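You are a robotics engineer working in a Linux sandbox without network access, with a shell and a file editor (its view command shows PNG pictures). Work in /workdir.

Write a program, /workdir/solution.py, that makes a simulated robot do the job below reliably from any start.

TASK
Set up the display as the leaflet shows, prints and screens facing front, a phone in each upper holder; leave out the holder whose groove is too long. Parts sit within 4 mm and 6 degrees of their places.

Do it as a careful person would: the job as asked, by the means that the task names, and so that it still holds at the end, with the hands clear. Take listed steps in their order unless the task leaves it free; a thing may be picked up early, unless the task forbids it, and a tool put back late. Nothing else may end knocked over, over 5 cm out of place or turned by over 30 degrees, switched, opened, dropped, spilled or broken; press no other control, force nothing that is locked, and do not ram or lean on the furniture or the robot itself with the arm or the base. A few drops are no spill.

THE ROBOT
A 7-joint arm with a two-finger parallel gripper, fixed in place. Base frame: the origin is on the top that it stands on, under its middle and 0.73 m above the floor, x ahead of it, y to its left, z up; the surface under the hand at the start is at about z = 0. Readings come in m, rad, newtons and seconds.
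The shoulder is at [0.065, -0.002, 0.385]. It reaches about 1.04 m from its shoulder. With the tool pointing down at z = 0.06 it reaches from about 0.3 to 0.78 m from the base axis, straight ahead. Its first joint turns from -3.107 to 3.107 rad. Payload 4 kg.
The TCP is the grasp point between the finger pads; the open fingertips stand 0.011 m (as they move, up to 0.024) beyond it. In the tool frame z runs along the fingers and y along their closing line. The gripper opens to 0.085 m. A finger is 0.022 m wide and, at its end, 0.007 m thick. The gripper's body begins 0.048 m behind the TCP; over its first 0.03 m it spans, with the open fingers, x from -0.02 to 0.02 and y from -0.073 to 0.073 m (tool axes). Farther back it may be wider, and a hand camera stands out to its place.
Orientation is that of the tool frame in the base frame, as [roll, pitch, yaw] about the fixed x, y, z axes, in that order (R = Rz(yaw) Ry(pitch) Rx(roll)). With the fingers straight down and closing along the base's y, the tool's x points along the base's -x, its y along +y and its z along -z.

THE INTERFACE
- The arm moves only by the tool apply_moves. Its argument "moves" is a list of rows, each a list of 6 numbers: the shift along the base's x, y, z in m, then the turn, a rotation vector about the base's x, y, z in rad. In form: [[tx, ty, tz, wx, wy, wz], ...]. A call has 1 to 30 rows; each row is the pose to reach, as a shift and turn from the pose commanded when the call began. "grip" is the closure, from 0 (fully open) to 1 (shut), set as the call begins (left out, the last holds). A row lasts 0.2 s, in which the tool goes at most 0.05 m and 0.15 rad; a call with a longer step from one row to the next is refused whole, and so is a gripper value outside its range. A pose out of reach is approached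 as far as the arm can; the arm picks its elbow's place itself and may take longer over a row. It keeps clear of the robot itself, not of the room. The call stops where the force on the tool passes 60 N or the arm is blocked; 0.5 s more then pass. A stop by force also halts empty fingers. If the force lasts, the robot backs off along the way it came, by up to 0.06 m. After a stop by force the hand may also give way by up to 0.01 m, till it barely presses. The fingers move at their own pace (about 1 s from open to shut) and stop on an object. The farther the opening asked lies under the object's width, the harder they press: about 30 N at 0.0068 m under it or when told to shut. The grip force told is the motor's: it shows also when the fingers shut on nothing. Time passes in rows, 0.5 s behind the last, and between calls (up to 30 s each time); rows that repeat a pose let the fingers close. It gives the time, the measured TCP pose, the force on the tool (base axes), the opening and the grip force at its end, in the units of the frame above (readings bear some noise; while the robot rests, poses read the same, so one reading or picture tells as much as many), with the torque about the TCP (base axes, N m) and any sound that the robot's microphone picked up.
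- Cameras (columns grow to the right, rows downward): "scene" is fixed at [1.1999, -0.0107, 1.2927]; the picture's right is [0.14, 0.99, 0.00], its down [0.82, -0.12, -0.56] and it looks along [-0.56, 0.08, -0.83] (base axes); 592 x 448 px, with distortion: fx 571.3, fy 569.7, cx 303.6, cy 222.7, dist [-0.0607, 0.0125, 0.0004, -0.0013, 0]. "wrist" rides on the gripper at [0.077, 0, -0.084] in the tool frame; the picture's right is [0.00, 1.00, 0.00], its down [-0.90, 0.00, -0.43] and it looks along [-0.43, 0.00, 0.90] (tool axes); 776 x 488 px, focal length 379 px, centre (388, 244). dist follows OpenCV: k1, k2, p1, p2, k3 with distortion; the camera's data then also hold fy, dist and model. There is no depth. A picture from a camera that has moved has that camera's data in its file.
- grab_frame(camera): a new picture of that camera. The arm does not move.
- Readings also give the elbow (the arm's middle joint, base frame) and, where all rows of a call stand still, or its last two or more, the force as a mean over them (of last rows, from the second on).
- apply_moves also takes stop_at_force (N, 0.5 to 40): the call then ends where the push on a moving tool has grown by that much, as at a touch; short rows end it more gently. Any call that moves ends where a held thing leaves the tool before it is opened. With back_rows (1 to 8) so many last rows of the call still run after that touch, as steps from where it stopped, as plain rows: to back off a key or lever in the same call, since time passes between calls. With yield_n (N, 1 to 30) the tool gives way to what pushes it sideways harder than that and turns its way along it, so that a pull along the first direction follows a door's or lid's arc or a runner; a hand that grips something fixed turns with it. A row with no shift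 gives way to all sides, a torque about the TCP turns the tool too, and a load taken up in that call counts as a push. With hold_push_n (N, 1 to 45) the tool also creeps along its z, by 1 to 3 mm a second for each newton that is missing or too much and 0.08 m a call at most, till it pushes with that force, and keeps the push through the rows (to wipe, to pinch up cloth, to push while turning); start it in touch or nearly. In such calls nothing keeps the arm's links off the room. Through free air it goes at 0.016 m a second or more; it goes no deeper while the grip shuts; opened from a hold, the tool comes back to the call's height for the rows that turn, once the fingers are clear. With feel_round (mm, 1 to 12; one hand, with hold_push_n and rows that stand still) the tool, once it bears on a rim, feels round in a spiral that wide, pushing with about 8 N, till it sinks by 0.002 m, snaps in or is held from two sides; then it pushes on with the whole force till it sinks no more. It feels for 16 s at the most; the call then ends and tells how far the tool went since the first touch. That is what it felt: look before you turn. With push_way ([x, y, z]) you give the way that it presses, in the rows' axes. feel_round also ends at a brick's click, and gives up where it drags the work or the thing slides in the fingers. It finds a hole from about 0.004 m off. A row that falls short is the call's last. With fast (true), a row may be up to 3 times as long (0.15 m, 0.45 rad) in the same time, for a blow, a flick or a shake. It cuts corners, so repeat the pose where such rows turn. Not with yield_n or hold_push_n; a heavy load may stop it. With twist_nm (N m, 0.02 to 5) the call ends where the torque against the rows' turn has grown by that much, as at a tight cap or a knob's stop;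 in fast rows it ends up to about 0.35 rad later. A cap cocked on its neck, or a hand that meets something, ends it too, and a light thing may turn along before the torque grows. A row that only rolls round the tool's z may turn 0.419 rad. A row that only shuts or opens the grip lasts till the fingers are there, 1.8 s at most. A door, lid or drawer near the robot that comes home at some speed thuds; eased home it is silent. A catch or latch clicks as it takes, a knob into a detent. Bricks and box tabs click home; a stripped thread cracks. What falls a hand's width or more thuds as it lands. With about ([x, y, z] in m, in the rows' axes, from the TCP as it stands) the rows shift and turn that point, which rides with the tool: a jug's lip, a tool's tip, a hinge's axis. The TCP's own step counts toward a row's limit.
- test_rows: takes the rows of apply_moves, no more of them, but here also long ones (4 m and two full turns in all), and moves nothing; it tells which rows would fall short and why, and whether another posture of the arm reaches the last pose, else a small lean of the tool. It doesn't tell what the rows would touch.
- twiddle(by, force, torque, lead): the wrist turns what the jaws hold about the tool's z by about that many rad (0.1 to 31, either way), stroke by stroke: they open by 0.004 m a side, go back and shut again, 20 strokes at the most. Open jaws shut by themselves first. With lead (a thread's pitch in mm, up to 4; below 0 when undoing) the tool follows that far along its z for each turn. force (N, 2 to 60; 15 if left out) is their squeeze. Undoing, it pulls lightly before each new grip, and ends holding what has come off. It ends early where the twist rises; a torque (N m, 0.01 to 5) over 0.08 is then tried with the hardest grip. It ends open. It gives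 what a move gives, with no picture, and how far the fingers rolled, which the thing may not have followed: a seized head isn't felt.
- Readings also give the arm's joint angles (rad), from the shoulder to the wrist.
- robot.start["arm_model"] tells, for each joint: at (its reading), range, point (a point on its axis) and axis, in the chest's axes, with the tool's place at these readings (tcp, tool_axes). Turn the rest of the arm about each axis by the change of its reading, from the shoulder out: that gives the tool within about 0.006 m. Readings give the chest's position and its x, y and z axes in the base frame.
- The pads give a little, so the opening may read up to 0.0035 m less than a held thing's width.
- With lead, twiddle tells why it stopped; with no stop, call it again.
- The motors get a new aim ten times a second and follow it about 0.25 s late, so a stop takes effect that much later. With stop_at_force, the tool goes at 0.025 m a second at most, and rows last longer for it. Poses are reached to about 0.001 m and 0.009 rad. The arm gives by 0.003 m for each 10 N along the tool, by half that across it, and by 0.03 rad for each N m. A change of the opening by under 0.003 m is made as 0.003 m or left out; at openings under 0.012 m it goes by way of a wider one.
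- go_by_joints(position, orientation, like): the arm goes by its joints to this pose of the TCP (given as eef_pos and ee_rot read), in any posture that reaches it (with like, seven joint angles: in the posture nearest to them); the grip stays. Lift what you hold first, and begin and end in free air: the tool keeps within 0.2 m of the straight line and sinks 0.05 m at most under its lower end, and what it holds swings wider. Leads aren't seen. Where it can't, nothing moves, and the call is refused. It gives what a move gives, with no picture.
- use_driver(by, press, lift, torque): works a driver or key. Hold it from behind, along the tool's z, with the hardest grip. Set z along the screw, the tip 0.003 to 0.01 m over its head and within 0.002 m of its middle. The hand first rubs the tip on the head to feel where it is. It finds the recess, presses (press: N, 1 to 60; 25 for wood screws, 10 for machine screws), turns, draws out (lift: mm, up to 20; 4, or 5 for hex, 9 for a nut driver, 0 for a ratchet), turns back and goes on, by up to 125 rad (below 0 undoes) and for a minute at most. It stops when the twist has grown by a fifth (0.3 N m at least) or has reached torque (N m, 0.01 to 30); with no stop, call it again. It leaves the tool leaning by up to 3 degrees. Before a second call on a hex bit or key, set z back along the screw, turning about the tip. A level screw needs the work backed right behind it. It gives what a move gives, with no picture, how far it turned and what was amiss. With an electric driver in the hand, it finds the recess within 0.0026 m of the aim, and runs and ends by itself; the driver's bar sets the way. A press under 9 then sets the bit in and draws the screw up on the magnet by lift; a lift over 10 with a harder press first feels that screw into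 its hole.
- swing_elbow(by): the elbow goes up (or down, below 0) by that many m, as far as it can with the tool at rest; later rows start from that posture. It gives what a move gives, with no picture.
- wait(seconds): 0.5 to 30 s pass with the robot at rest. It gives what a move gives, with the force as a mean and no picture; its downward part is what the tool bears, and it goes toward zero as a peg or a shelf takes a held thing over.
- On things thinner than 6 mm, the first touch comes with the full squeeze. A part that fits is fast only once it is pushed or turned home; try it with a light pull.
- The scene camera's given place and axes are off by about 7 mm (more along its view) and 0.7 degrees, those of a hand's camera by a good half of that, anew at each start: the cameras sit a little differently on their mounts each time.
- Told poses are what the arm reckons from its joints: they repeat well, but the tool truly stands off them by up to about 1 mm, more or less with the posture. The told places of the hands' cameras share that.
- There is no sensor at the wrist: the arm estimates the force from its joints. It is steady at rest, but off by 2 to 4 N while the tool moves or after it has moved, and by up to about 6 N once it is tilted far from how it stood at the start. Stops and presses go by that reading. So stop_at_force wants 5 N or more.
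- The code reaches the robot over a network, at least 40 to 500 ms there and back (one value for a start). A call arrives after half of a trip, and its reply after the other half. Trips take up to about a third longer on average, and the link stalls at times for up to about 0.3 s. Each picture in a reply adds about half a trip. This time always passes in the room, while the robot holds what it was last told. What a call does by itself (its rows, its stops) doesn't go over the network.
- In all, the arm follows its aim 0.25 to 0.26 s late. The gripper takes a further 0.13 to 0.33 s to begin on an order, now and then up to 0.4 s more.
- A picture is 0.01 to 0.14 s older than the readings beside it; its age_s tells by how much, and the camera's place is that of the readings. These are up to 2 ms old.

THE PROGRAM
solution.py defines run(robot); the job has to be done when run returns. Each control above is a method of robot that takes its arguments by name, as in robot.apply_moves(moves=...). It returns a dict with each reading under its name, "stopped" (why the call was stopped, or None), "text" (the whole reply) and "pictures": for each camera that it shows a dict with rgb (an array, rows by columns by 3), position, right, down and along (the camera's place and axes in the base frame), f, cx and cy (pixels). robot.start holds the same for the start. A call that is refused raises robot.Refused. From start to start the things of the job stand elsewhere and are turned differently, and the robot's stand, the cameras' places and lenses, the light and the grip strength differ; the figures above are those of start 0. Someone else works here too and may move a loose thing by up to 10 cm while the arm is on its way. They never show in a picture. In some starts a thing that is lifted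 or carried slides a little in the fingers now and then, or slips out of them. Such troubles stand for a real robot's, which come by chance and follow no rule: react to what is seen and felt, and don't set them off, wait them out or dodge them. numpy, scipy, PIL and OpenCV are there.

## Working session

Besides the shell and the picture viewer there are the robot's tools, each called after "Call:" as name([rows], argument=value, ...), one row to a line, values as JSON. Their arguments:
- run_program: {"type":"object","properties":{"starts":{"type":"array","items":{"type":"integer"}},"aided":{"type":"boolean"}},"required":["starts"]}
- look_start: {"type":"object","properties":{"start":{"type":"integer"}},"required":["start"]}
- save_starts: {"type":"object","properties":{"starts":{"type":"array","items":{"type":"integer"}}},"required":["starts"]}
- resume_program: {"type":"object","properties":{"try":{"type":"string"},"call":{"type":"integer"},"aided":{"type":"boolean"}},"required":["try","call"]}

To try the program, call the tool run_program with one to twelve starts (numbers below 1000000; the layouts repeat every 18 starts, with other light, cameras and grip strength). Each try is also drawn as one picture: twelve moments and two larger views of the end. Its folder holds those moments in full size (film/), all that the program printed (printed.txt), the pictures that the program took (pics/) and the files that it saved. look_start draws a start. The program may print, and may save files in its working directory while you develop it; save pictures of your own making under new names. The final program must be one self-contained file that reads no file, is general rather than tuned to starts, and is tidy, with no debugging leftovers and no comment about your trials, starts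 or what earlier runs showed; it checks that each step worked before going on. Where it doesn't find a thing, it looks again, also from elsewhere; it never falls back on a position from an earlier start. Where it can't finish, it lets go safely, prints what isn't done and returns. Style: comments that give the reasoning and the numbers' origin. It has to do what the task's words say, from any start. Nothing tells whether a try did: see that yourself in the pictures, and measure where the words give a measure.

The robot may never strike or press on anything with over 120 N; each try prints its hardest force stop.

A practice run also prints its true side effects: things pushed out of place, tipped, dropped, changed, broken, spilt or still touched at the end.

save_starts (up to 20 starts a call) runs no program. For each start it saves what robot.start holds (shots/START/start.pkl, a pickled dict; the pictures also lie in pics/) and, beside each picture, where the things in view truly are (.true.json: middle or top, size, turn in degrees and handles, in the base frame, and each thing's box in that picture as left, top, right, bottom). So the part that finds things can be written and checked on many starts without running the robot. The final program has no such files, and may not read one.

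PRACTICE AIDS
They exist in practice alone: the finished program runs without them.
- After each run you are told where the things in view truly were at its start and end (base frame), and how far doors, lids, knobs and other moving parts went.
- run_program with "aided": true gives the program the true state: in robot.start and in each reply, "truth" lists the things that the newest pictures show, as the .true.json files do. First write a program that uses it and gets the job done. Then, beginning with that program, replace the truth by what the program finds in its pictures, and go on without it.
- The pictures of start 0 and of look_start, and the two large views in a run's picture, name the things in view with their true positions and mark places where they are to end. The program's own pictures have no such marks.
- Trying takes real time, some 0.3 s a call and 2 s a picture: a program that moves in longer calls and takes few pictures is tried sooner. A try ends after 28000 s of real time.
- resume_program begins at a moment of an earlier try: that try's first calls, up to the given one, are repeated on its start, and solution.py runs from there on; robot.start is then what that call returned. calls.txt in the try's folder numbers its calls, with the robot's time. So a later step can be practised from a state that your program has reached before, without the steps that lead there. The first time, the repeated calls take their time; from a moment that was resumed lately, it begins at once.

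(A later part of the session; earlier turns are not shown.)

```bash
cd /workdir; ls; ls dev dev/src; wc -l dev/src/*; grep -n "phone" runs/034_start53/notes.txt | head -80
```

```text
dev
lay.py
pics
runs
shots
solution.py
start0
dev:
bal009.pkl
base.py
build.py
cal0.pkl
cal009.pkl
cam.py
cases.pkl
collect.py
collect2.py
cs.py
events.py
exp1.py
exp2.py
exp3.py
exp4.py
exp5.py
exp6.py
exp7.py
exp8.py
hook.py
lib.py
m1.py
m2.py
m3.py
meas.py
mkdata.py
mont.py
mounts.pkl
note.py
offplan.py
phones.pkl
replay.py
sol.py
src
src_v1
src_v2
t1.py
t10.py
t11.py
t12.py
t13.py
t14.py
t15.py
t16.py
t17.py
t18.py
t19.py
t2.py
t20.py
t21.py
t22.py
t23.py
t24.py
t25.py
t26.py
t27.py
t28.py
t3.py
t4.py
t5.py
t6.py
t7.py
t8.py
t9.py
trace.py
verdict.py

dev/src:
10_head.py
20_shapes.py
30_vision.py
40_arm.py
50_parts.py
60_job.py
   88 dev/src/10_head.py
  235 dev/src/20_shapes.py
  380 dev/src/30_vision.py
  143 dev/src/40_arm.py
  117 dev/src/50_parts.py
  705 dev/src/60_job.py
 1668 total
219:357 grasp phone 1.11 [-0.00 0.14 129.6] -90.00 18.00
220:360 fit phone [-0.03 1.67 -0.19 0.49 -0.07 -0.06] 0.96 265
222:366 held phone [-1.00 0.43 -0.37 -0.06 0.66 -0.02] 0.87 322
223:369 held phone [-0.30 0.04 0.18 0.08 0.15 -0.01] 0.94 322
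224:371 held phone [-0.15 0.04 0.13 0.02 0.07 0.00] 0.90 322
228:379 fit phone [0.15 0.73 -0.03 0.56 0.00 -0.04] 0.95 302
229:379 rests phone [0.15 0.73 -0.03 0.56 0.00 -0.04] [0.15 0.56]
230:379 grasp phone 3.59 [-0.00 0.22 129.6] -90.00 30.00
231:382 fit phone [0.06 1.27 -0.22 0.27 -0.18 -0.24] 0.97 265
233:388 held phone [-0.74 0.55 -0.14 0.12 0.55 -0.07] 0.90 324
234:391 held phone [-0.27 -0.01 0.19 0.05 0.14 -0.07] 0.97 324
235:393 held phone [-0.18 0.01 0.15 -0.02 0.07 -0.05] 0.93 324
239:401 fit phone [-2.65 0.93 0.71 -1.05 0.04 0.02] 0.84 316
240:401 rests phone [-2.65 0.93 0.71 -1.05 0.04 0.02] [3.51 1.05]
241:401 grasp phone 5.51 [-0.00 0.26 129.6] -90.00 36.00
242:403 fit phone [0.19 0.05 -0.02 0.10 0.01 -0.12] 0.90 318
244:409 held phone [-1.02 0.51 -0.19 0.15 1.43 -0.18] 0.96 254
245:412 held phone [-0.03 0.05 0.01 0.05 0.03 -0.08] 0.96 254
246:414 held phone [-0.12 0.03 0.04 -0.03 0.02 -0.05] 0.95 254
250:422 fit phone [-2.44 3.57 1.39 -0.35 -0.16 0.39] 0.90 318
251:422 rests phone [-2.44 3.57 1.39 -0.35 -0.16 0.39] [5.00 0.54]
252:422 grasp phone 5.29 [-0.00 0.26 129.6] -90.00 36.00
253:424 fit phone [-0.17 -1.91 -0.06 -0.42 -0.01 0.22] 0.92 318
255:430 held phone [-1.39 0.49 0.48 0.22 1.68 -0.19] 0.96 254
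256:433 held phone [-0.08 0.07 0.02 0.09 0.05 -0.05] 0.97 254
257:435 held phone [-0.08 0.01 0.02 -0.01 0.03 -0.02] 0.96 254
261:443 fit phone [-1.17 1.22 1.06 -2.26 -0.19 0.30] 0.91 319
262:443 rests phone [-1.17 1.22 1.06 -2.26 -0.19 0.30] [4.44 2.29]
263:443 grasp phone 5.88 [-0.00 0.29 129.7] -90.00 42.00
264:445 fit phone [-0.21 -0.22 -0.11 0.21 -0.04 0.30] 0.93 320
266:451 held phone [0.01 0.49 -0.26 0.12 0.44 -0.16] 0.83 324
267:454 held phone [-0.04 0.09 -0.24 0.09 0.09 -0.07] 0.86 270
268:456 held phone [-0.03 0.00 -0.02 -0.00 0.02 -0.03] 0.84 270
272:464 fit phone [-3.50 5.11 1.74 0.35 -0.08 1.06] 0.88 320
273:464 rests phone [-3.50 5.11 1.74 0.35 -0.08 1.06] [6.15 1.12]
274:464 grasp phone 5.01 [-0.00 0.26 129.6] -90.00 36.00
275:466 fit phone [-0.16 -0.65 -0.01 -0.04 -0.06 -0.26] 0.84 318
277:472 held phone [-1.55 0.45 0.32 0.16 2.45 -0.15] 0.95 254
278:475 held phone [-0.13 0.10 0.02 0.10 0.06 -0.05] 0.91 254
279:477 held phone [-0.12 0.01 0.04 -0.04 0.05 -0.01] 0.96 254
283:485 fit phone [-2.23 4.30 1.66 -0.35 -0.30 0.07] 0.92 318
284:485 rests phone [-2.23 4.30 1.66 -0.35 -0.30 0.07] [5.67 0.47]
285:485 grasp phone 5.27 [-0.00 0.26 129.6] -90.00 36.00
286:487 fit phone [0.32 -1.75 -0.18 -0.21 -0.04 1.11] 0.87 318
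288:493 held phone [-1.90 0.46 0.42 -0.06 1.44 0.05] 0.95 254
289:496 held phone [-0.10 0.01 0.04 0.01 0.04 0.03] 0.95 254
290:498 held phone [-0.10 -0.00 0.03 -0.07 0.03 0.02] 0.97 254
294:506 fit phone [-2.03 3.27 1.33 -0.76 -0.20 0.49] 0.90 318
295:506 rests phone [-2.03 3.27 1.33 -0.76 -0.20 0.49] [4.99 0.92]
296:506 grasp phone 5.50 [-0.00 0.26 129.6] -90.00 36.00
297:508 fit phone [0.26 -0.50 -0.12 0.01 -0.02 -0.14] 0.92 318
299:514 held phone [-0.56 0.37 -0.10 0.03 0.71 -0.10] 0.79 308
300:517 held phone [-0.35 0.04 0.09 0.02 0.18 -0.08] 0.80 308
301:519 held phone [-0.34 0.06 0.12 -0.06 0.10 -0.03] 0.91 308
305:527 fit phone [-1.63 3.97 1.58 -0.77 -0.09 0.14] 0.89 318
306:527 rests phone [-1.63 3.97 1.58 -0.77 -0.09 0.14] [5.48 0.79]
307:527 grasp phone 5.61 [-0.00 0.26 129.6] -90.00 36.00
308:529 fit phone [0.31 -1.03 -0.00 -0.13 -0.01 0.40] 0.92 318
310:535 held phone [-1.14 0.50 0.32 0.18 1.37 -0.13] 0.96 254
311:538 held phone [-0.06 0.05 0.01 0.07 0.03 -0.03] 0.94 254
312:540 held phone [-0.10 0.03 0.05 -0.03 0.03 -0.02] 0.95 254
316:548 fit phone [-1.39 0.86 1.00 -2.21 0.03 0.19] 0.89 318
317:548 rests phone [-1.39 0.86 1.00 -2.21 0.03 0.19] [4.02 2.22]
318:548 grasp phone 5.88 [-0.00 0.29 129.7] -90.00 42.00
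319:550 fit phone [-0.15 0.20 -0.10 0.34 0.03 -1.56] 0.89 319
321:556 held phone [-0.79 0.49 -1.22 0.10 0.37 -0.07] 0.89 254
322:559 held phone [-0.04 0.05 -0.01 0.07 -0.02 -0.02] 0.89 254
323:561 held phone [0.03 -0.00 -0.02 -0.01 -0.11 0.02] 0.87 254
327:569 fit phone [-3.93 0.95 -0.51 -2.07 2.08 0.52] 0.84 287
328:569 rests phone [-3.93 0.95 -0.51 -2.07 2.08 0.52] [3.87 2.98]
329:569 grasp phone 5.88 [-0.00 0.29 129.7] -90.00 42.00
330:571 fit phone [-0.61 0.23 -0.13 0.32 0.10 -0.78] 0.84 319
332:577 held phone [-0.61 0.63 -0.34 -0.01 0.13 -0.01] 0.75 324
333:580 held phone [-0.15 0.01 -0.20 0.01 0.07 0.01] 0.80 324
334:582 held phone [-0.04 -0.02 -0.01 -0.01 -0.02 0.01] 0.79 324
338:590 fit phone [-1.39 5.30 0.09 0.03 1.47 -0.95] 0.85 320
339:590 rests phone [-1.39 5.30 0.09 0.03 1.47 -0.95] [5.26 1.75]
340:590 grasp phone 5.37 [-0.00 0.26 129.6] -90.00 36.00
341:592 fit phone [-0.08 0.11 -0.10 0.38 -0.16 1.79] 0.77 322
343:598 held phone [-1.32 0.67 0.25 -0.21 2.42 0.09] 0.85 254
```

```bash
cd /workdir; cat dev/src/60_job.py
```

```text
# -------------------------------------------------------------------------------- the job

APPROACH = 50           # the open hand's straight way to and from a part, along the fingers
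SQUEEZE = 8             # an opening this far under a part's width gives the full 30 N
TOUCH = 8               # N; the force reading alone wanders by 4 N in a move
HOVER = 10              # a part is measured this far above its slot
SLIDE = 40              # no part can slide farther down in the fingers and still be held
CLEAR = 50              # a part this far up is out of any rack, and higher than a holder
HIGH = 350              # this high, the hand is over the finished display (250) and the leaflet (280)
NEAR = (7, 8)           # mm and degrees: a part this near its place is in its slot or on its pad
ALLOWED = (4, 6)        # the task's limits
SAFE = (3.2, 4.5)       # those, less what the pictures may err by
GOOD = (2, 3.5)         # what is aimed at, to leave room for later nudges
COLOURS = ("yellow", "purple", "white", "red")

# At rest a phone leans on the back roll and has its foot against the front one, with no play.
# So it goes in more upright, with 2 mm to spare on each side. It is let go only when it is
# nearly at rest, for a longer fall rocks the holder.
PHONE_ENTRY = pose((0, -6.8, 5.6), (-11, 0, 0))
PHONE_RELEASE = pose((0, -8, 6.2), (-17, 0, 0))
PHONE_REST = pose((0, -9.6, 6.1), (-20.7, 0, 0))


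class Job:
    def __init__(self, robot):
        self.arm = Arm(robot)
        self.parts = [Part("robot", ROBOT, np.eye(4))]
        self.plinth = self.board = None
        self.steps = []
        self.load = self.held = self.grasp = None       # the part in the fingers, its pose in the tool

    def add(self, *arguments, **options):
        self.parts.append(Part(*arguments, **options))
        return self.parts[-1]

    def around(self, *parts):
        return Obstacles([other for other in self.parts if other not in (*parts, self.load)])

    # ---- moving

    def route(self, end, opening):
        """Poses up, round and down to `end`, as low as leaves room to everything."""
        arm, room, start = self.arm, self.around(), self.arm.aim
        bodies = [(hand_shape(opening), np.eye(4), 15)]
        if self.load:
            bodies.append((self.load.shape, self.held, 25))

        def free(poses):
            return all(room.gap(shape, arm.in_reach(tool) @ at, margin + 1) > margin
                       for tool in poses for shape, at, margin in bodies)

        direct = arm.arc(start, end)
        if free([start] + direct):
            return direct
        for height, bulge in product(np.arange(max(start[2, 3], end[2, 3]), 560, 25), (0, 80, 160)):
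            up, over = (raised(tool, height - tool[2, 3]) for tool in (start, end))
            across = [up] + arm.arc(up, over, bulge)
            if free(across):
                return arm.straight(start, up) + across + [over] + arm.straight(over, end)
        raise GiveUp("there is no free way for the hand")

    def follow(self, poses, **options):
        """Moves, and makes sure that the load is still in the fingers. Tells if it got there."""
        arrived = self.arm.follow(poses, **options)
        if self.load and not arrived:
            self.arm.follow([self.arm.aim] * 3, touching=True)      # empty fingers close further
        if self.load and self.arm.opening < self.grasp.width - 5:
            self.load.base, self.load.place = None, self.arm.at @ self.held
            self.load.lost, self.load = True, None
            raise Trouble("it slipped out of the fingers")
        return arrived

    def go(self, end, step=25, **options):
        return self.follow(self.arm.straight(self.arm.aim, end, step), **options)

    def travel(self, end, opening=None):
        poses = [self.arm.in_reach(tool) for tool in self.route(end, max(opening or 0, self.arm.opening))]
        if not self.follow(poses + [end], opening=opening):
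            raise Trouble("the hand was held up on its way")

    def look(self):
        view = self.arm.look()
        if self.board:
            view.wood = solids_of(BOARD, self.board.where)[:1]
        if self.load:
            view.load = solids_of(self.load.shape, view.tool @ self.held)
        return view

    def look_at(self, target, distance, spin, pitch=10):
        """A picture of the target; at spin 0 the camera is on the side away from the robot."""
        arm, room = self.arm, self.around()
        outward = np.degrees(np.arctan2(*(target - arm.shoulder)[1::-1]))
        # Near the robot the hand has to stand off and lean out; far from it, it has to lean in.
        ways = [(10 * k, max(pitch - 5 * k, -30)) for k in range(12)] + [(0, pitch + 5 * k) for k in range(1, 9)]
        tools = [arm.viewpoint(target, distance + more, outward + spin, lean) for more, lean in ways]
        easiest = max(tools, key=arm.ease)
        good = (tool for tool in tools if arm.ease(tool) > 15 and room.gap(hand_shape(FULL_OPENING), tool, 25) > 20)
        self.travel(next(good, arm.in_reach(at_least(easiest, HIGH))), FULL_OPENING)
        return self.look()

    def look_round(self, target, distance, turn=0, spread=80, pitch=10):
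        return [self.look_at(target, distance, spin + turn, pitch) for spin in (spread, 0, -spread)]

    # ---- finding

    def locate(self, part, views, guess, near, far=None, span=(6, 6, 0, 0, 0, 3)):
        """The standing part's pose near the guess, the share of its edges that bear it out,
        and the number of their samples that are in sight."""
        twists = lattice(span, (1.5, 1.5, 1.5, 1, 1, 1.5))
        offset, share, count = fit(views, [guess] * len(views), part, np.eye(4), self.around(part).solids,
                                   near, far or near, twists, 0.1 if far else 0.03)
        note('fit', part.name, offset, share, count, items=[(part, guess @ untwist(offset))], views=views) #DBG
        return guess @ untwist(offset), share * (count > 15), count

    def refresh(self, deck, views):
        """Measures the plinth or the shelf in the views that measure a part on it, so that the
        arm's and the camera's errors cancel. Tells whether it is still there, as far as is seen."""
        where, share, count = self.locate(deck, views, deck.where, (2, 2, 0.5, 0.1, 0.1, 0.5), span=(3, 3, 0, 0, 0, 0))
        if share > 0.5:
            deck.where = where
        return share > 0.5 or count < 80

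    def spot_plinth(self, view):
        """The plinth's pose as this view shows it, or None."""
        part, twists = Part("plinth", PLINTH, np.eye(4)), lattice((12, 12, 12, 0, 0, 4), (3, 3, 4, 1, 1, 1))
        for guess in spot_deck(view, PLINTH_SIZE, LOWER_X, LOWER_PAD_Y):
            for start in search(view, guess, part, np.eye(4), [], twists, 3, 1):
                offset, share, count = refine([view], [guess], part, np.eye(4), [], (10, 10, 10, 1, 1, 3), start,
                                              (7, 4, 2.5, 1.5))
                note('plinth', offset, share, count) #DBG
                # Turned by half a circle the pads still fit, but only two thirds of all edges.
                if share > 0.8 and count > 200:
                    return guess @ untwist(offset)
        return None

    def find_plinth(self):
        """Sweeps the table from above everything, then calibrates the camera on the plinth."""
        arm = self.arm
        arm.go(at_least(arm.aim, HIGH))
        for radius, azimuth in product((380, 560), (25, -15, 60, -55, 100)):
            where = self.spot_plinth(self.look_at(put(pose(turn=(0, 0, azimuth)), (radius, 0, 30)), 480, 0, 15))
            if where is not None:
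                break
        else:
            raise Trouble("the plinth is not to be seen")
        self.plinth = self.add("plinth", PLINTH, pose((*where[:2, 3], BOARD_TOP), (0, 0, heading_of(where))))
        self.board = self.add("ware board", BOARD, self.plinth.where @ pose((0, -PLINTH_Y, 0)))
        self.add("table and leaflet", ROOM, pose((0, PLINTH_Y, 0)), self.board)
        views, poses = [], []
        for x, spin in ((0, -110), (-150, 0), (150, 0), (0, 110), (60, 55), (-60, -55), (0, 0)):
            view = self.look_at(put(self.plinth.where, (x, -25, PLINTH_SIZE[2])), 300, spin)
            if (where := self.spot_plinth(view)) is not None:
                views.append(view), poses.append(where)
            if len(views) == 4:
                break
        else:
            raise Trouble("the camera can't be calibrated on the plinth")
        arm.mount, self.plinth.where = calibrate(views, self.plinth, poses)
        self.board.where = self.plinth.where @ pose((0, -PLINTH_Y, 0))
        # The bare ware board before the plinth is the colour chart: against grey it has
        # 12 % more red than green and 17 % less blue.
        strip = solids_of(Shape().block((0, -160, -1), (280, 50, 1), 100), self.plinth.where)
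        wood = np.median(np.concatenate([view.rgb[view.cover(strip) & ~view.cover(view.fingers, 5)]
                                         for view in views]), axis=0)
        arm.balance = wood[1] / wood * (1.12, 1, 0.83)
        note('mount', twist(inv(TOLD_MOUNT) @ arm.mount), twist(self.plinth.where), arm.balance) #DBG

    def fit_holder(self, colour, views, guess, others):
        """The holder, short or long and any way round, that covers the colour best near the guess."""
        results = []
        for shape in (HOLDER, LONG_HOLDER):
            part = Part(f"{colour} holder", shape, guess, colour=colour)
            turned = [guess @ pose(turn=(0, 0, angle)) for angle in range(0, 360, 15)]
            best, second = search_outline(views, colour, shape, turned, others)[:2]
            for where in (best, second, best @ pose(turn=(0, 0, 180))):
                offset, share, _ = refine(views, [where] * len(views), part, np.eye(4), others, (10, 10, 0.3, 0.1, 0.1, 10))
                total, pixels = covered(views, colour, shape, where @ untwist(offset), others)
                results.append((total, total / max(pixels, 1), share, shape, where @ untwist(offset)))
        total, fill, share, shape, where = max(results, key=lambda result: result[0])
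        note('holder', colour, shape is HOLDER, fill, share, twist(inv(self.plinth.where) @ where), [int(r[0]) for r in results]) #DBG
        return (total, shape, where) if fill > 0.4 and share > 0.6 else None

    def find_holders(self, views, middle, levels=(BOARD_TOP,)):
        """Notes each holder that lies loose round the point, at one of these heights."""
        loose = [part for part in self.parts if part.glaze and (part.base is None or part.lost)]
        others = self.around(*loose).solids
        for colour in COLOURS:
            known = {part.shape: part for part in self.parts if part.glaze == colour}
            if known and not any(part in loose for part in known.values()):
                continue
            found = [self.fit_holder(colour, views, guess, others)
                     for level in levels for guess in spot_colour(views, colour, middle, level)]
            taken = []
            for _, shape, where in sorted(filter(None, found), key=lambda entry: -entry[0]):
                if any(shape is other or apart(where, place)[0] < 45 for other, place in taken):
                    continue
                taken.append((shape, where))
                if shape not in known:
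                    self.add(f"{colour} holder", shape, where, colour=colour)
                elif known[shape] in loose:
                    known[shape].stands_at(where)

    def find_shelf(self, shelf, middle, spin=0):
        view = self.look_at(middle, 400, spin)
        fits = [self.locate(shelf, [view], guess, (10, 10, 10, 10, 10, 5), span=(9, 9, 0, 0, 0, 4.5))
                for guess in spot_deck(view, SHELF_SIZE, UPPER_X, UPPER_PAD_Y)]
        where, share, _ = max(fits, key=lambda entry: entry[1])
        if share > 0.7:                 # wrong poses get less than 0.5
            shelf.stands_at(where)
        return view

    def find_plate(self, part, views, middle, levels):
        """Seeks a plate that stands upright round the point, at one of these heights. Its outline
        would fit back to front as well, so it is taken to be turned by less than a right angle."""
        others, twists, found = self.around(part).solids, lattice((90, 90, 0, 0, 0, 0), (3,) * 6), []
        for level, turn in product(levels, range(-80, 81, 10)):
            guess = pose((*middle[:2], level), (0, 0, heading_of(part.where) + turn))
            for start in search(views[1], guess, part, np.eye(4), [], twists):
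                where = guess @ untwist(start)
                if not any(other is not part and apart(other.where, where)[0] < 20 for other in self.parts):
                    offset, share, count = refine(views, [where] * len(views), part, np.eye(4), others,
                                                  (4, 4, 0.2, 0.5, 0.3, 5))
                    found.append((share * (count > 100), where @ untwist(offset)))
        share, where = max(found, key=lambda entry: entry[0], default=(0, None))
        note('plate', part.name, share, where is not None and twist(inv(self.board.where) @ where), np.sort([f[0] for f in found])[-6:]) #DBG
        if share > 0.75:
            part.stands_at(where)

    def find_small(self, part, middle, turn):
        """Looks round the point from three sides for a holder or a plate: where it was last,
        where it came from, and then anywhere on the board, the plinth and the shelf."""
        views = self.look_round(middle, 340, turn, pitch=10 if part.glaze else -10)     # aslant, to see a print
        lean = 0 if part.glaze or part.shape is RISER else 10
        for guess in (part.where, part.home):
            where, share, _ = self.locate(part, views, guess, (3, 3, 0.2, 0.3, 0.3, 2),
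                                          (8, 8, 2, 1 + lean, 1, 5), (9, 9, 0, lean, 0, 6))
            if share > 0.6:
                part.where, part.lost = where, False
                break
        levels = [BOARD_TOP] + [deck.where[2, 3] + size[2] for deck in self.parts
                                for shape, size in ((PLINTH, PLINTH_SIZE), (SHELF, SHELF_SIZE)) if deck.shape is shape]
        if part.lost and not part.glaze:
            self.find_plate(part, views, middle, levels)
        # This also notes a holder that has been moved into the fingers' way.
        self.find_holders(views, middle, levels if part.lost and part.glaze else levels[:1])

    def refind(self, part):
        """Looks for a part that isn't where it was, first there and then farther around."""
        middle = put(part.where, part.shape.skin.mean(0))
        for shift, turn in (((0, 0), 0), ((0, 0), 40), ((120, 0), 0), ((-120, 0), 0), ((0, -120), 0), ((0, 120), 0)):
            point = middle + self.board.where[:3, :2] @ shift
            if part.shape is SHELF:
                self.find_shelf(part, point, turn)
            elif part.shape is not PLINTH:
< truncated lines 255-407 >
...stop_at_force=TOUCH):
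            self.withdraw()
            part.lost = True
            raise Trouble("the fingers met something on their way down")
        arm.grip(grasp.width - SQUEEZE)
        note('gripped', arm.opening, arm.force, twist(inv(tool) @ arm.at)) #DBG
        if not -4 < arm.opening - grasp.width < 2:
            arm.grip(min(grasp.width + 9, FULL_OPENING))
            self.withdraw()
            part.lost = True
            raise Trouble("the fingers did not close on it")
        self.load, self.held, self.grasp = part, inv(grasp.tool), grasp
        return view

    def lift(self):
        """Draws the load straight out of its rack or slot. One that slides far on the way is
        poorly held, so it is put back to be gripped anew."""
        part, start = self.load, self.arm.aim @ self.held
        out = pose(start[:3, 2] * CLEAR) @ start
        self.go(out @ inv(self.held), 8)
        seen = self.measure_load(self.look())
        if seen and apart(out, self.arm.at @ self.held)[0] < 12:
            return
        self.go(raised(start, -5) @ inv(self.held), 2, touching=True, stop_at_force=TOUCH)
        if seen and apart(start, self.arm.at @ self.held)[0] > 4:       # on the rack's rim it would topple
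            self.go(out @ inv(self.held), 8)
            return
        self.release(part.base)
        part.where = start
        raise Trouble("it slid in the fingers")

    def withdraw(self):
        self.arm.go(backed_off(self.arm.aim, APPROACH), 8)

    def release(self, base):
        part, self.load = self.load, None
        part.base = base
        part.where = self.arm.at @ self.held
        self.arm.grip(min(self.grasp.width + 5, FULL_OPENING))
        self.withdraw()

    def measure_load(self, view):
        """Fits the held part to the picture; if it has slid between the pads, then downward.
        Tells whether it was found."""
        part, view.load = self.load, []
        down = -view.tool[2, :3]
        upright = pose(turn=(0, np.degrees(np.arctan2(down[0], down[2])), 0))
        # Seen edge-on, a riser doesn't show a swing; gripped at its middle, it has none.
        swing = 0 if part.shape is RISER else 8
        twists = lattice((swing / 4, 0, SLIDE / 2, 0, swing, 0), (1,) * 6) + (0, 0, SLIDE / 2 - 1, 0, 0, 0)
        offset, share, count = fit([view], [view.tool @ upright], part, inv(upright) @ self.held, self.around().solids,
                                   (0.5, 0.5, 0.4, 0.25, 0.6 if part.shape is PHONE else 0.25, 0.3),
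                                   (0.5 + swing / 6, 0.5, 20, 0.25, 0.3 + swing / 4, 0.3), twists, 0.25 if part.glaze else 0.15)
        self.held = upright @ untwist(offset) @ inv(upright) @ self.held
        if part.glaze:      # from this near, an outline puts a holder 0.8 mm too far from the camera
            self.held = pose((0.8, 0, 0)) @ self.held
        view.load = solids_of(part.shape, view.tool @ self.held)
        note('held', part.name, offset, share, count, items=[(part, view.tool @ self.held)], views=[view]) #DBG
        return share > 0.4

    def check_load(self, view):
        """Measures the load, and makes sure that it is still held by the same faces."""
        if not self.measure_load(view) or self.arm.opening < self.grasp.width - 3:
            raise Trouble("it has turned or slid too far in the fingers")

    def sight(self, step):
        """Measures the load and its slot in the same two pictures."""
        # A riser hides its own slot from the camera, so that is seen from beside it first.
        aside = -30 * np.sign(step.place[0, 3]) if step.part.shape is RISER else 0
        hover = raised(step.goal, step.depth + HOVER)
        beside = raised(step.goal @ pose((aside, 0, 0)), step.depth + SLIDE) @ inv(self.held)
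        if apart(self.arm.aim, beside)[0] > 70:
            self.travel(beside)
        else:
            self.go(raised(self.arm.aim, beside[2, 3] - self.arm.aim[2, 3]), 8)
            self.go(beside, 8)
        views = [self.look()]
        self.check_load(views[0])
        self.go(hover @ inv(self.held), 4, stop_at_force=2 * TOUCH)
        views.append(self.look())
        self.check_load(views[1])
        if not self.refresh(step.deck, views):
            step.deck.lost = True
            raise Trouble(f"the {step.deck.name} is not where it was")

    def peck(self, step):
        """Lowers the load where it is likeliest to go in, given the misses so far. Tells if it did.

        The camera looks along y, so that is the less sure direction.
        """
        arm, goal, axes = self.arm, step.goal, step.base.where[:3, :3]
        shifts = lattice((3, 3, 0), (0.2, 0.2, 1))
        side, square = int(np.sqrt(len(shifts))), ((shifts * (1.3, 0.8, 0)) ** 2).sum(1)
        chance = np.exp(-square / 0.6) + 0.1 * np.exp(-square / 3)
        for miss in step.misses:
            chance *= 1 - 0.9 * np.exp(-(((shifts - miss)[:, :2] / 0.6) ** 4).sum(1))
        shift = shifts[cv2.GaussianBlur(chance.reshape(side, side), (0, 0), 2.2).argmax()]
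        aim = pose(axes @ shift) @ goal
        if step.part.shape is RISER and step.base is self.plinth:
            self.hook_in(raised(aim, step.depth))
        else:
            self.follow([raised(aim, step.depth + 3) @ inv(self.held)] * 2, touching=True)
        for _ in range(2):              # the force reading may end a move with no touch
            self.go(raised(aim, -5) @ inv(self.held), 1.5, touching=True, stop_at_force=TOUCH)
            miss = axes.T @ ((arm.at @ self.held)[:3, 3] - goal[:3, 3])
            note('down', shift, miss, twist(inv(goal) @ arm.at @ self.held)[3:], arm.force) #DBG
            if miss[2] < 3:
                return True
        step.misses.append(miss)
        return False

    def hook_in(self, mouth):
        """Starts a riser into its slot by its front edge, which has room anywhere along it.

        The edge is rubbed from side to side till it drops in, and is drawn against the slot's
        front wall. When the riser is then set upright, its back edge clears the other wall.
        """
        edge = pose((0, -RISER_SIZE[1] / 2, 0))
        way = ((0, 2, 3, 3), (0, 2, -1.5, 3), (1.5, 2, -1.5, 3), (-1.5, 2, -1.5, 3), (0, 2, -3, 3),     # x, y, z, lean
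               (0, -1.2, -3, 3), (0, -1.2, -3, 0), (0, 0, -5, 0))
        poses = [mouth @ edge @ pose(place, (lean, 0, 0)) @ inv(self.held @ edge) for *place, lean in way]
        self.follow([tool for tool in poses for _ in range(3)], touching=True, stop_at_force=2 * TOUCH)

    def set_down(self, where):
        """Stands the load on something flat, or in its rack."""
        part, step = self.load, Step(self.load, self.board, inv(self.board.where) @ where, SLIDE)
        self.go(raised(self.arm.aim, 20), 8)
        self.travel(raised(where, CLEAR) @ inv(self.held))
        if self.measure_load(self.look()):
            any(self.peck(step) for _ in range(10))
        else:
            self.go(raised(where, -5) @ inv(self.held), 2, touching=True, stop_at_force=TOUCH)
        self.release(None)
        part.stands_at(where)

    def restage(self, part, goal, cost):
        """Moves the part to a spot from which a clearly better grasp takes it to the goal."""
        best = None, cost - 3
        for where in self.free_spots(part, range(0, 360, 90))[:40:3]:
            _, onward = self.choose_grasp(part, where, goal, best[1])
            grasp, there = self.choose_grasp(part, part.where, where, 20)
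            if grasp and max(onward, there) < best[1]:
                best = where, max(onward, there)
        note('restage', part.name, cost, best[1], None if best[0] is None else twist(inv(self.board.where) @ best[0])) #DBG
        if best[0] is not None:
            self.take(part, best[0])
            self.lift()
            self.set_down(best[0])

    def put_in(self, step):
        part = step.part
        if part.glaze and (cost := self.choose_grasp(part, part.where, step.goal)[1]) > 10:
            self.restage(part, step.goal, cost)
        tip = np.eye(4)                 # what the part does between going in and being let go
        if part.shape is PHONE:
            # Along the groove, the holder's pad tells its middle about as well as a picture does.
            x = (inv(step.deck.where) @ step.base.where)[0, 3]
            step.entry = pose(((np.sign(x) * UPPER_X - x) / 2, 0, 0)) @ PHONE_ENTRY
            tip = inv(PHONE_ENTRY) @ PHONE_RELEASE
        self.take(part, step.goal @ tip)
        if part.shape is RISER:
            # A miss swings it in the fingers. Stood on the plinth, it is level again.
            part.home = self.plinth.where @ pose((step.place[0, 3] / 2, RISER_Y - 15, PLINTH_SIZE[2]))
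        self.lift()
        for _ in range(1 if part.shape is RISER else 8):
            self.sight(step)
            if self.peck(step):
                if part.shape is PHONE:
                    felt = (self.arm.at @ self.held - step.goal)[2, 3]
                    self.go(raised(step.goal @ tip, felt) @ inv(self.held), 2, touching=True)
                return self.release(step.base)
        raise Trouble("it missed its place")

    def settle(self, step):
        """Sets a part right that is in its place but leans or has shifted, without taking it out.
        A holder with a phone in it is drawn along by the phone."""
        part = next((other for other in self.parts if other.shape is PHONE and other.base is step.part), step.part)
        self.refresh(step.deck, [self.take(part, part.where)])
        shift = step.goal @ inv(step.part.where)
        self.go(raised(shift @ part.where, 0.5) @ inv(self.held), 1.5, touching=True, stop_at_force=2 * TOUCH)
        step.part.base, step.part.place = step.base, step.place
        self.release(part.base)

    def straighten(self, step):
        """Stands the sign up when it leans in its slot. Let go from a grip it may tip again, so
        the fingers only close in on its faces, till it falls back on its foot."""
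        pinch, _ = self.choose_grasp(step.part, step.goal, step.goal, among=SIGN_PINCHES)
        if pinch is None:
            return self.settle(step)
        self.travel(backed_off(step.goal @ pinch.tool, APPROACH), pinch.width)
        if self.go(step.goal @ pinch.tool, 4, stop_at_force=TOUCH):
            self.arm.grip(SIGN_SIZE[1] + 3)
            self.arm.grip(pinch.width)
        self.withdraw()

    # ---- checking

    def measure(self, step, views):
        """Notes where a part that has been put in now is: flat in its place, unless it shows otherwise."""
        part = step.part
        lean = 0 if part.glaze or part.shape in (RISER, SHELF) else 6
        rise = 0 if part.glaze else 3       # a holder can only be up if it is off sideways, too
        where, share, _ = self.locate(part, views, step.base.where @ step.place,
                                      (1.5, 1.5, 0.1, 0.05 + lean / 6, 0.05, 1),
                                      (3, 3, 0.2 + rise, 1 + lean, 1, 2), (6, 6, rise, lean, 0, 3))
        part.lost = share < 0.5
        if not part.lost:
            part.base = step.base
            part.where = where
        note('rests', part.name, twist(inv(step.place) @ part.place), np.array(step.error())) #DBG

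    def attempt(self, step):
        """Puts the part in or sets it right, and looks at the outcome."""
        part = step.part
        if step.within(*NEAR) and part.shape is SIGN and tilt_of(part.where) > 2:
            self.straighten(step)
        elif step.within(*NEAR) and part.shape is not PHONE:
            self.settle(step)
        else:
            if part.shape in (RISER, SHELF):
                self.make_room(self.steps[2])
            self.put_in(step)
        views = [self.look()]
        self.refresh(step.deck, views)
        self.measure(step, views)

    def do(self, step):
        """Carries out a step until a picture shows that it has worked. The job goes on if the
        part is at least near its place, for the last look may find it right after all."""
        part, near_misses, dead_end = step.part, 0, False
        for _ in range(12):
            try:
                self.put_back()
                for each in (step.deck, part):
                    if each.lost:
                        self.refind(each)
                # A phone finds its own rest, and other parts get two more tries for a good one.
                near_misses += step.within(*SAFE)
                if step.within(*GOOD) or near_misses > (0 if part.shape is PHONE else 2):
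                    return
                self.attempt(step)
            except Trouble as trouble:
                print(f"{part.name}: {trouble}")
                note('TROUBLE', part.name, trouble) #DBG
            except GiveUp:
                note('TROUBLE giveup', part.name) #DBG
                if step.within(*NEAR) and not self.load:
                    return
                if dead_end:
                    raise
                dead_end = part.lost = True     # things may have been moved: look again
        if self.load or not step.within(*NEAR):
            raise GiveUp(f"the {part.name} does not get to its place")

    def put_back(self):
        if self.load:
            self.set_down(self.load.home)

    def inspect(self, steps):
        """Looks at the display from three sides and sets right what has shifted, until all is well."""
        for _ in range(4):
            middle = put(self.plinth.where, (0, 0, 100))
            views = self.look_round(middle, 340, spread=60, pitch=-10)
            self.refresh(self.plinth, views)
            for step in steps:
                if step.part.shape is not RISER:        # the shelf hides them, and sits on their pegs
                    self.measure(step, views)
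            wrong = [step for step in steps if not step.within(*SAFE)]
            if not wrong:
                return
            for step in wrong:
                self.do(step)

    def finish(self):
        """Lets go of the load, if there is one, and takes the hand well above everything."""
        try:
            self.put_back()
        except Trouble:
            if self.load:
                self.go(raised(self.arm.aim, -300), 3, touching=True, stop_at_force=TOUCH)
                self.release(None)
        self.arm.go(at_least(self.arm.aim, HIGH))


def run(robot):
    job = Job(robot)
    try:
        job.find_plinth()
        job.survey()
        for number, step in enumerate(job.steps):
            if step is job.steps[-2]:       # a holder can't be set right so easily with a phone in it
                job.inspect(job.steps[:number])
            job.do(step)
        job.inspect(job.steps)
    except (Trouble, GiveUp, robot.Refused) as trouble:
        print(f"Stopped: {trouble}")
    job.finish()
    left = [step.part.name for step in job.steps if not step.within(*ALLOWED)]
    print("The display is set up." if job.steps and not left else f"Not in place: {', '.join(left) or 'all parts'}.")
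```

```bash
cd /workdir; sed -n 250,412p dev/src/60_job.py
```

```text
        for shift, turn in (((0, 0), 0), ((0, 0), 40), ((120, 0), 0), ((-120, 0), 0), ((0, -120), 0), ((0, 120), 0)):
            point = middle + self.board.where[:3, :2] @ shift
            if part.shape is SHELF:
                self.find_shelf(part, point, turn)
            elif part.shape is not PLINTH:
                self.find_small(part, point, turn)
            elif (where := self.spot_plinth(self.look_at(point, 400, turn))) is not None:
                part.stands_at(pose((*where[:2, 3], BOARD_TOP), (0, 0, heading_of(where))))
            if not part.lost:
                return
        raise GiveUp(f"the {part.name} is not to be found")

    def survey(self):
        """Finds all the parts, and lists the leaflet's steps."""
        plinth, board = self.plinth, self.board
        risers = [self.add("riser", RISER, pose((x, y, 0)), board) for x, y in RISER_RACKS]
        sign = self.add("sign", SIGN, pose((*SIGN_RACK, 0)), board)
        tiles = [self.add("name tile", TILE, pose((x, y, 0)), board) for x, y in TILE_RACKS]
        phones = [self.add("phone", PHONE, pose((x, y, 0)), board) for x, y in PHONE_RACKS]

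        for x, y in ((300, -50), (300, -110), (380, 20), (-330, -50), (0, -100)):
            middle = put(board.where, (x, y, 20))
            self.find_holders(self.look_round(middle, 360), middle)
            holders = {part.colour: part for part in self.parts if part.shape is HOLDER}
            if len(holders) == len(COLOURS):
                break
        else:
            raise Trouble("not all the holders are to be found")

        shelf = Part("shelf", SHELF, board.where @ pose((-330, -20, 0)))
        shelf.lost = True
        view = self.find_shelf(shelf, put(shelf.where, (0, 0, 20)))
        if shelf.lost:
            self.refind(shelf)
        self.parts.append(shelf)

        covers = [view.cover(solids_of(TILE, tile.where)) for tile in tiles]
        colours = max(permutations(COLOURS), key=lambda order: sum(view.glaze(colour)[cover].mean()
                                                                   for colour, cover in zip(order, covers)))
        for tile, colour in zip(tiles, colours):
            tile.name, tile.colour = f"{colour} name tile", colour
        tiles = dict(zip(colours, tiles))
        note('tiles', colours) #DBG

        low, high = PLINTH_SIZE[2], SHELF_SIZE[2]
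        foot = low - RISER_DEPTH
        steps = [Step(riser, plinth, pose((side * RISER_X, RISER_Y, foot)), RISER_DEPTH)
                 for riser, side in zip(risers[::-1], (1, -1))]
        steps += [Step(shelf, plinth, pose((0, RISER_Y, foot + RISER_SIZE[2])), PEG[1]),
                  Step(sign, shelf, pose((0, 0, high + SIGN_BLOCK[2] - SIGN_DEPTH)), SIGN_DEPTH)]
        places = [("yellow", shelf, -UPPER_X, UPPER_PAD_Y, UPPER_TILE_Y, high),
                  ("purple", shelf, UPPER_X, UPPER_PAD_Y, UPPER_TILE_Y, high),
                  ("white", plinth, -LOWER_X, LOWER_PAD_Y, LOWER_TILE_Y, low),
                  ("red", plinth, LOWER_X, LOWER_PAD_Y, LOWER_TILE_Y, low)]
        steps += [Step(holders[colour], base, pose((x, y, top - PAD_DEPTH)), PAD_DEPTH)
                  for colour, base, x, y, _, top in places]
        steps += [Step(tiles[colour], base, pose((x, y, top - TILE_DEPTH)), TILE_DEPTH)
                  for colour, base, x, _, y, top in places]
        steps += [Step(phone, holders[colour], PHONE_REST, 24, PHONE_ENTRY, shelf)
                  for phone, colour in zip(phones, ("yellow", "purple"))]
        self.steps = steps

    # ---- planning

    def strain(self, tool):
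        """The cost of working at this pose, from the arm's reach and the wrist's twist."""
        ease = min(self.arm.ease(each) for each in (tool, raised(tool, 40), raised(tool, 80), backed_off(tool, APPROACH)))
        spin = abs(self.arm.polar(tool)[5])
        return max(25 - ease, 0) / 8 + max(spin - 110, 0) / 20 if ease > 3 and spin < 172 else np.inf

    @staticmethod
    def tightness(room, tool, opening):
        """The cost of the hand's straight way to this pose and up from it, from the gaps left."""
        hand, gap = hand_shape(opening), 8
        for each in (*(backed_off(tool, by) for by in (5, 20, APPROACH)), raised(tool, 20), raised(tool, 50)):
            if (gap := room.gap(hand, each, gap)) < 1.5:
                return np.inf
        # At the very end the tips may well be near what the part stands on.
        return (8 - gap) / 2 if room.gap(hand, tool, 2) >= 1.5 else np.inf

    def choose_grasp(self, part, start, end, limit=np.inf, among=None):
        """The cheapest grasp that takes the part from start to end, and its cost."""
        room, best = self.around(part), (None, limit)
        rough = [(grasp.cost + self.strain(start @ grasp.tool) + self.strain(end @ grasp.tool), grasp)
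                 for grasp in among or GRASPS[part.shape]]
        for cost, grasp in sorted(rough, key=lambda entry: entry[0]):
            for where, spare in ((end, 5), (start, 9)):
                if cost < best[1]:
                    cost += self.tightness(room, where @ grasp.tool, min(grasp.width + spare, FULL_OPENING))
            if cost < best[1]:
                best = grasp, cost
        return best

    def free_spots(self, part, turns):
        """Poses on the ware board with the most room round them, for a part that stands by itself."""
        room, spots = self.around(part, self.board), []
        racks = Obstacles([self.board]).solids[1:]
        inner = 175 - np.abs(part.shape.skin[:, :2]).max()
        for x, y, turn in product(range(-390, 391, 30), np.arange(-inner, inner + 1, 27), turns):
            where = self.board.where @ pose((x, y, 0), (0, 0, turn))
            above = raised(where, 30)   # off the table, which is among the obstacles
            gap = min(room.gap(part.shape, above, 35), clearance(put(where, part.shape.skin), racks + room.solids[1:], 35))
            if gap > 8:
                spots.append((gap - norm(where[:2, 3] - part.where[:2, 3]) / 50, where))
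        return [where for _, where in sorted(spots, key=lambda spot: -spot[0])]

    # ---- handling

    def make_room(self, step):
        """Slides the plinth forward if the shelf would come to lie on the robot's mounting plate.

        The open fingertips stand in the two pads and draw it by their front rims.
        """
        robot, plinth = Obstacles(self.parts[:1]), self.plinth
        for _ in range(3):
            way = next((way for way in range(45) if robot.gap(SHELF, plinth.where @ pose((0, -way, 0)) @ step.place) > 4), None)
            if way is None:
                raise GiveUp("the plinth stands too near the robot")
            if way == 0:
                return
            rim = LOWER_PAD_Y - PAD[1] / 2 + 11         # a finger is 22 wide
            tips = pose((0, rim + 8, PLINTH_SIZE[2] - PAD_DEPTH)) @ pointing_down(-90)
            tool = backed_off(plinth.where @ tips, fingertip(FULL_OPENING))
            self.travel(raised(tool, APPROACH), FULL_OPENING)
            self.go(raised(tool, 10))
            self.go(raised(tool, -5), 1.5, touching=True, stop_at_force=TOUCH)
            forward = -plinth.where[:3, 1]
            self.go(pose(forward * (8 + way + 3)) @ raised(self.arm.aim, -0.5), 2, touching=True, stop_at_force=25)
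            self.go(pose(-forward * 3) @ raised(self.arm.aim, 4), 4)
            self.withdraw()
            self.refind(plinth.mark_lost())
            note('slid', way, twist(inv(self.board.where) @ plinth.where)) #DBG
        raise GiveUp("the plinth would not slide")

    def take(self, part, goal):
        """Grips the part in a way that also suits the goal."""
        arm = self.arm
        for _ in range(4):
            grasp, cost = self.choose_grasp(part, part.where, goal)
            if grasp is None:
                raise GiveUp(f"no grasp takes the {part.name} to its place")
            note('grasp', part.name, cost, twist(grasp.tool)[:3], heading_of(grasp.tool), 180 - tilt_of(grasp.tool)) #DBG
            self.travel(backed_off(part.where @ grasp.tool, APPROACH), min(grasp.width + 9, FULL_OPENING))
            # In its rack or slot, a plate may lean by its play.
            lean = 5 if part.shape in (SIGN, PHONE) else 0
            view = self.look()
            where, share, _ = self.locate(part, [view], part.where, (3, 3, 0.2, 0.3, 0.3, 2),
                                          (4, 4, 0.2, 0.3 + lean, 0.3, 3), (6, 6, 0, lean, 0, 3))
            if share < 0.55:
                part.lost = True
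                raise Trouble("it is not where it was")
            distance, angle = apart(part.where, where)
            part.where = where
            if distance < 4 and angle < 4:
                break
        tool = part.where @ grasp.tool
        arm.go(backed_off(tool, APPROACH - 10))
        if not arm.go(tool, 4, stop_at_force=TOUCH):
            self.withdraw()
            part.lost = True
            raise Trouble("the fingers met something on their way down")
        arm.grip(grasp.width - SQUEEZE)
        note('gripped', arm.opening, arm.force, twist(inv(tool) @ arm.at)) #DBG
```

```bash
cd /workdir; cat dev/src/10_head.py dev/src/50_parts.py
```

```text
"""Sets up the phone-holder display in the order of its leaflet.

    risers -> shelf -> sign -> upper holders -> lower holders -> name tiles -> phones

Every part is found by fitting its drawing (edges or outline) to pictures of the hand's
camera. The slots leave half a millimetre a side, no more than the arm scatters, so a part
is measured in the fingers together with its slot, and is then felt into place.

Lengths are in mm and angles in degrees, except in the calls to the robot. A pose is a
4 x 4 matrix. Each part's frame lies in the middle of its underside, with x to the right,
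y to the back and z up as the part stands in the finished display.
"""
from collections import namedtuple
from itertools import permutations, product

import cv2
import numpy as np
from numpy.linalg import inv, norm
from scipy.spatial.transform import Rotation


class Trouble(Exception):
    """A step has not worked, but may be tried again; the message says how it failed."""


class GiveUp(Exception):
    """A step can't be done."""


# ---------------------------------------------------------------------------------- poses

def pose(at=(0, 0, 0), turn=(0, 0, 0)):
    """The pose with this place and this rotation vector."""
    matrix = np.eye(4)
    matrix[:3, :3] = Rotation.from_rotvec(np.radians(turn)).as_matrix()
    matrix[:3, 3] = at
    return matrix


def twist(matrix):
    """Place and rotation vector of a pose, as six numbers."""
    return np.r_[matrix[:3, 3], np.degrees(Rotation.from_matrix(matrix[:3, :3]).as_rotvec())]


def untwist(six):
    return pose(six[:3], six[3:])


def put(matrix, points):
    return np.asarray(points, float) @ matrix[:3, :3].T + matrix[:3, 3]


def raised(matrix, by):
    return pose((0, 0, by)) @ matrix


def at_least(matrix, height):
    return raised(matrix, max(height - matrix[2, 3], 0))


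def heading_of(matrix):
    return np.degrees(np.arctan2(matrix[1, 0], matrix[0, 0]))


def tilt_of(matrix):
    return np.degrees(np.arccos(np.clip(matrix[2, 2], -1, 1)))


def apart(one, other):
    """Distance and angle between two poses."""
    six = twist(inv(one) @ other)
    return norm(six[:3]), norm(six[3:])


def sine(angle):
    return np.sin(np.radians(angle))


def wrapped(angle):
    return (angle + 180) % 360 - 180


def pointing_down(heading, front=0, right=0):
    """A hand whose camera is on the side `heading`, its wrist leaning to -y and to +x."""
    return (pose(turn=(front, 0, 0)) @ pose(turn=(0, right, 0))
            @ pose(turn=(0, 0, heading)) @ pose(turn=(180, 0, 0)))


# ------------------------------------------------------------------------ parts and grasps

Grasp = namedtuple("Grasp", "tool width cost")          # `tool` is in the part's frame


class Step:
    """A part that goes `depth` down into its base. It is lowered to `entry` and comes to rest
    at `place`, both in the base's frame."""

    def __init__(self, part, base, place, depth, entry=None, deck=None):
        self.part, self.base, self.place, self.depth = part, base, place, depth
        self.entry = place if entry is None else entry
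        self.deck = deck or base        # the plinth or the shelf under it
        self.misses = []                # where the part has come down on the rim

    @property
    def goal(self):
        return self.base.where @ self.entry

    def error(self):
        """How far the part's middle and its axes are off, as last seen."""
        if self.part.lost:
            return np.inf, np.inf
        middle = pose((0, 0, self.part.shape.skin[:, 2].max() / 2))
        return apart(self.base.where @ self.place @ middle, self.part.where @ middle)

    def within(self, distance, angle):
        return all(np.less(self.error(), (distance, angle)))


def grasp_at(point, beyond, width, heading, front=0, right=0, cost=0):
    """Pads on the point and fingertips `beyond` it. An upright hand is the best."""
    tool = pose(point) @ pointing_down(heading, front, right) @ pose((0, 0, beyond - fingertip(width)))
    return Grasp(tool, width, cost + (front ** 2 + right ** 2) / 300)


def plate_grasps(size, hold, beyond):
    """Across x, `hold` below the top. Closing that way, the hand may lean away from the robot."""
    return [grasp_at((0, 0, size[2] - hold), beyond, size[0], heading, front, 0, heading > 0)
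            for heading in (-90, 90) for front in range(-24, 49, 6)]


def holder_grasps():
    """By the flat ends, at the middle or at either roll, or else over both rolls."""
    ends = [grasp_at((0, y, z), beyond, HOLDER_WIDTH, heading, front, 0, cost + (heading > 0) / 2)
            for y, z, beyond, cost in ((10, 18, 11, 0), (20, 20, 12, 0.3), (-26, 15, 6, 3), (-29, 15, 2, 5))
            for heading in (-90, 90) for front in range(-24, 49, 6)]
    # The line through both rolls' axes rises by 9 degrees. Leaning by half of that, the pads
    # reach well round both rolls while the front tip's lowest corner stays 2 mm over the deck.
    # A pad that leans sideways bears right / 6 mm aside; that should be at the holder's middle,
    # or the holder's weight twists it out.
    rolls = [grasp_at((x - right / 6, 0, PAD_DEPTH + 2 + 46 * sine(4) + 11 * sine(abs(right))), 0,
                      HOLDER_LENGTH, heading, 4, right, 2 + (x / 8) ** 2)
             for x in (0, -6, 6, -12, 12) for heading in (0, 180) for right in range(-55, 56, 5)]
    return ends + rolls


def shelf_grasps():
    """By the sign's block, with the tips' corners 3 mm above the shelf."""
    return [grasp_at((x, 0, SHELF_SIZE[2] + 3 + 11 * sine(abs(right))), 0, SIGN_BLOCK[1],
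                     heading, 0, right, abs(x) / 10)
            for x in (0, -25, 25) for heading in (0, 180) for right in range(-40, 41, 5)]


GRASPS = {RISER: plate_grasps(RISER_SIZE, 14, 14), SIGN: plate_grasps(SIGN_SIZE, 14, 14),
          TILE: plate_grasps(TILE_SIZE, 7, 7), PHONE: plate_grasps(PHONE_SIZE, 16, 16),
          HOLDER: holder_grasps(), SHELF: shelf_grasps()}
# Astride the sign's top, which is up to 10 mm off when it leans.
SIGN_PINCHES = [grasp_at((0, 0, SIGN_SIZE[2] - 10), 4, 36, heading, 0, right)
                for heading in (0, 180) for right in range(-40, 41, 10)]


class Part:
    """A thing and where it is; if it rests on another part, it keeps its place on that."""

    def __init__(self, name, shape, where, base=None, colour=None):
        self.name, self.shape, self.colour = name, shape, colour
        self.base, self.place, self.lost = base, where, False
        self.glaze = colour if shape in (HOLDER, LONG_HOLDER) else None
        self.home = self.where          # where it can be put down, if it has to be

    @property
    def where(self):
        return self.base.where @ self.place if self.base else self.place

    @where.setter
    def where(self, where):
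        self.place = inv(self.base.where) @ where if self.base else where

    def stands_at(self, where):
        """Notes that it has been found, or put down, outside the display."""
        self.base, self.place, self.home, self.lost = None, where, where, False

    def mark_lost(self):
        self.lost = True
        return self


class Obstacles:
    """Parts as they stand now, to measure gaps to."""

    def __init__(self, parts):
        self.solids = [solid for part in parts for solid in solids_of(part.shape, part.where)]
        self.points = np.concatenate([put(part.where, part.shape.skin) for part in parts])

    def gap(self, shape, where, enough=20):
        """How near the shape comes to any of them; corners count on both sides."""
        points = put(where, shape.skin)
        least = clearance(points, self.solids, enough)
        near = ((self.points > points.min(0) - least) & (self.points < points.max(0) + least)).all(1)
        return clearance(self.points[near], solids_of(shape, where), least) if near.any() else least


def backed_off(tool, by):
    return tool @ pose((0, 0, -by))
```

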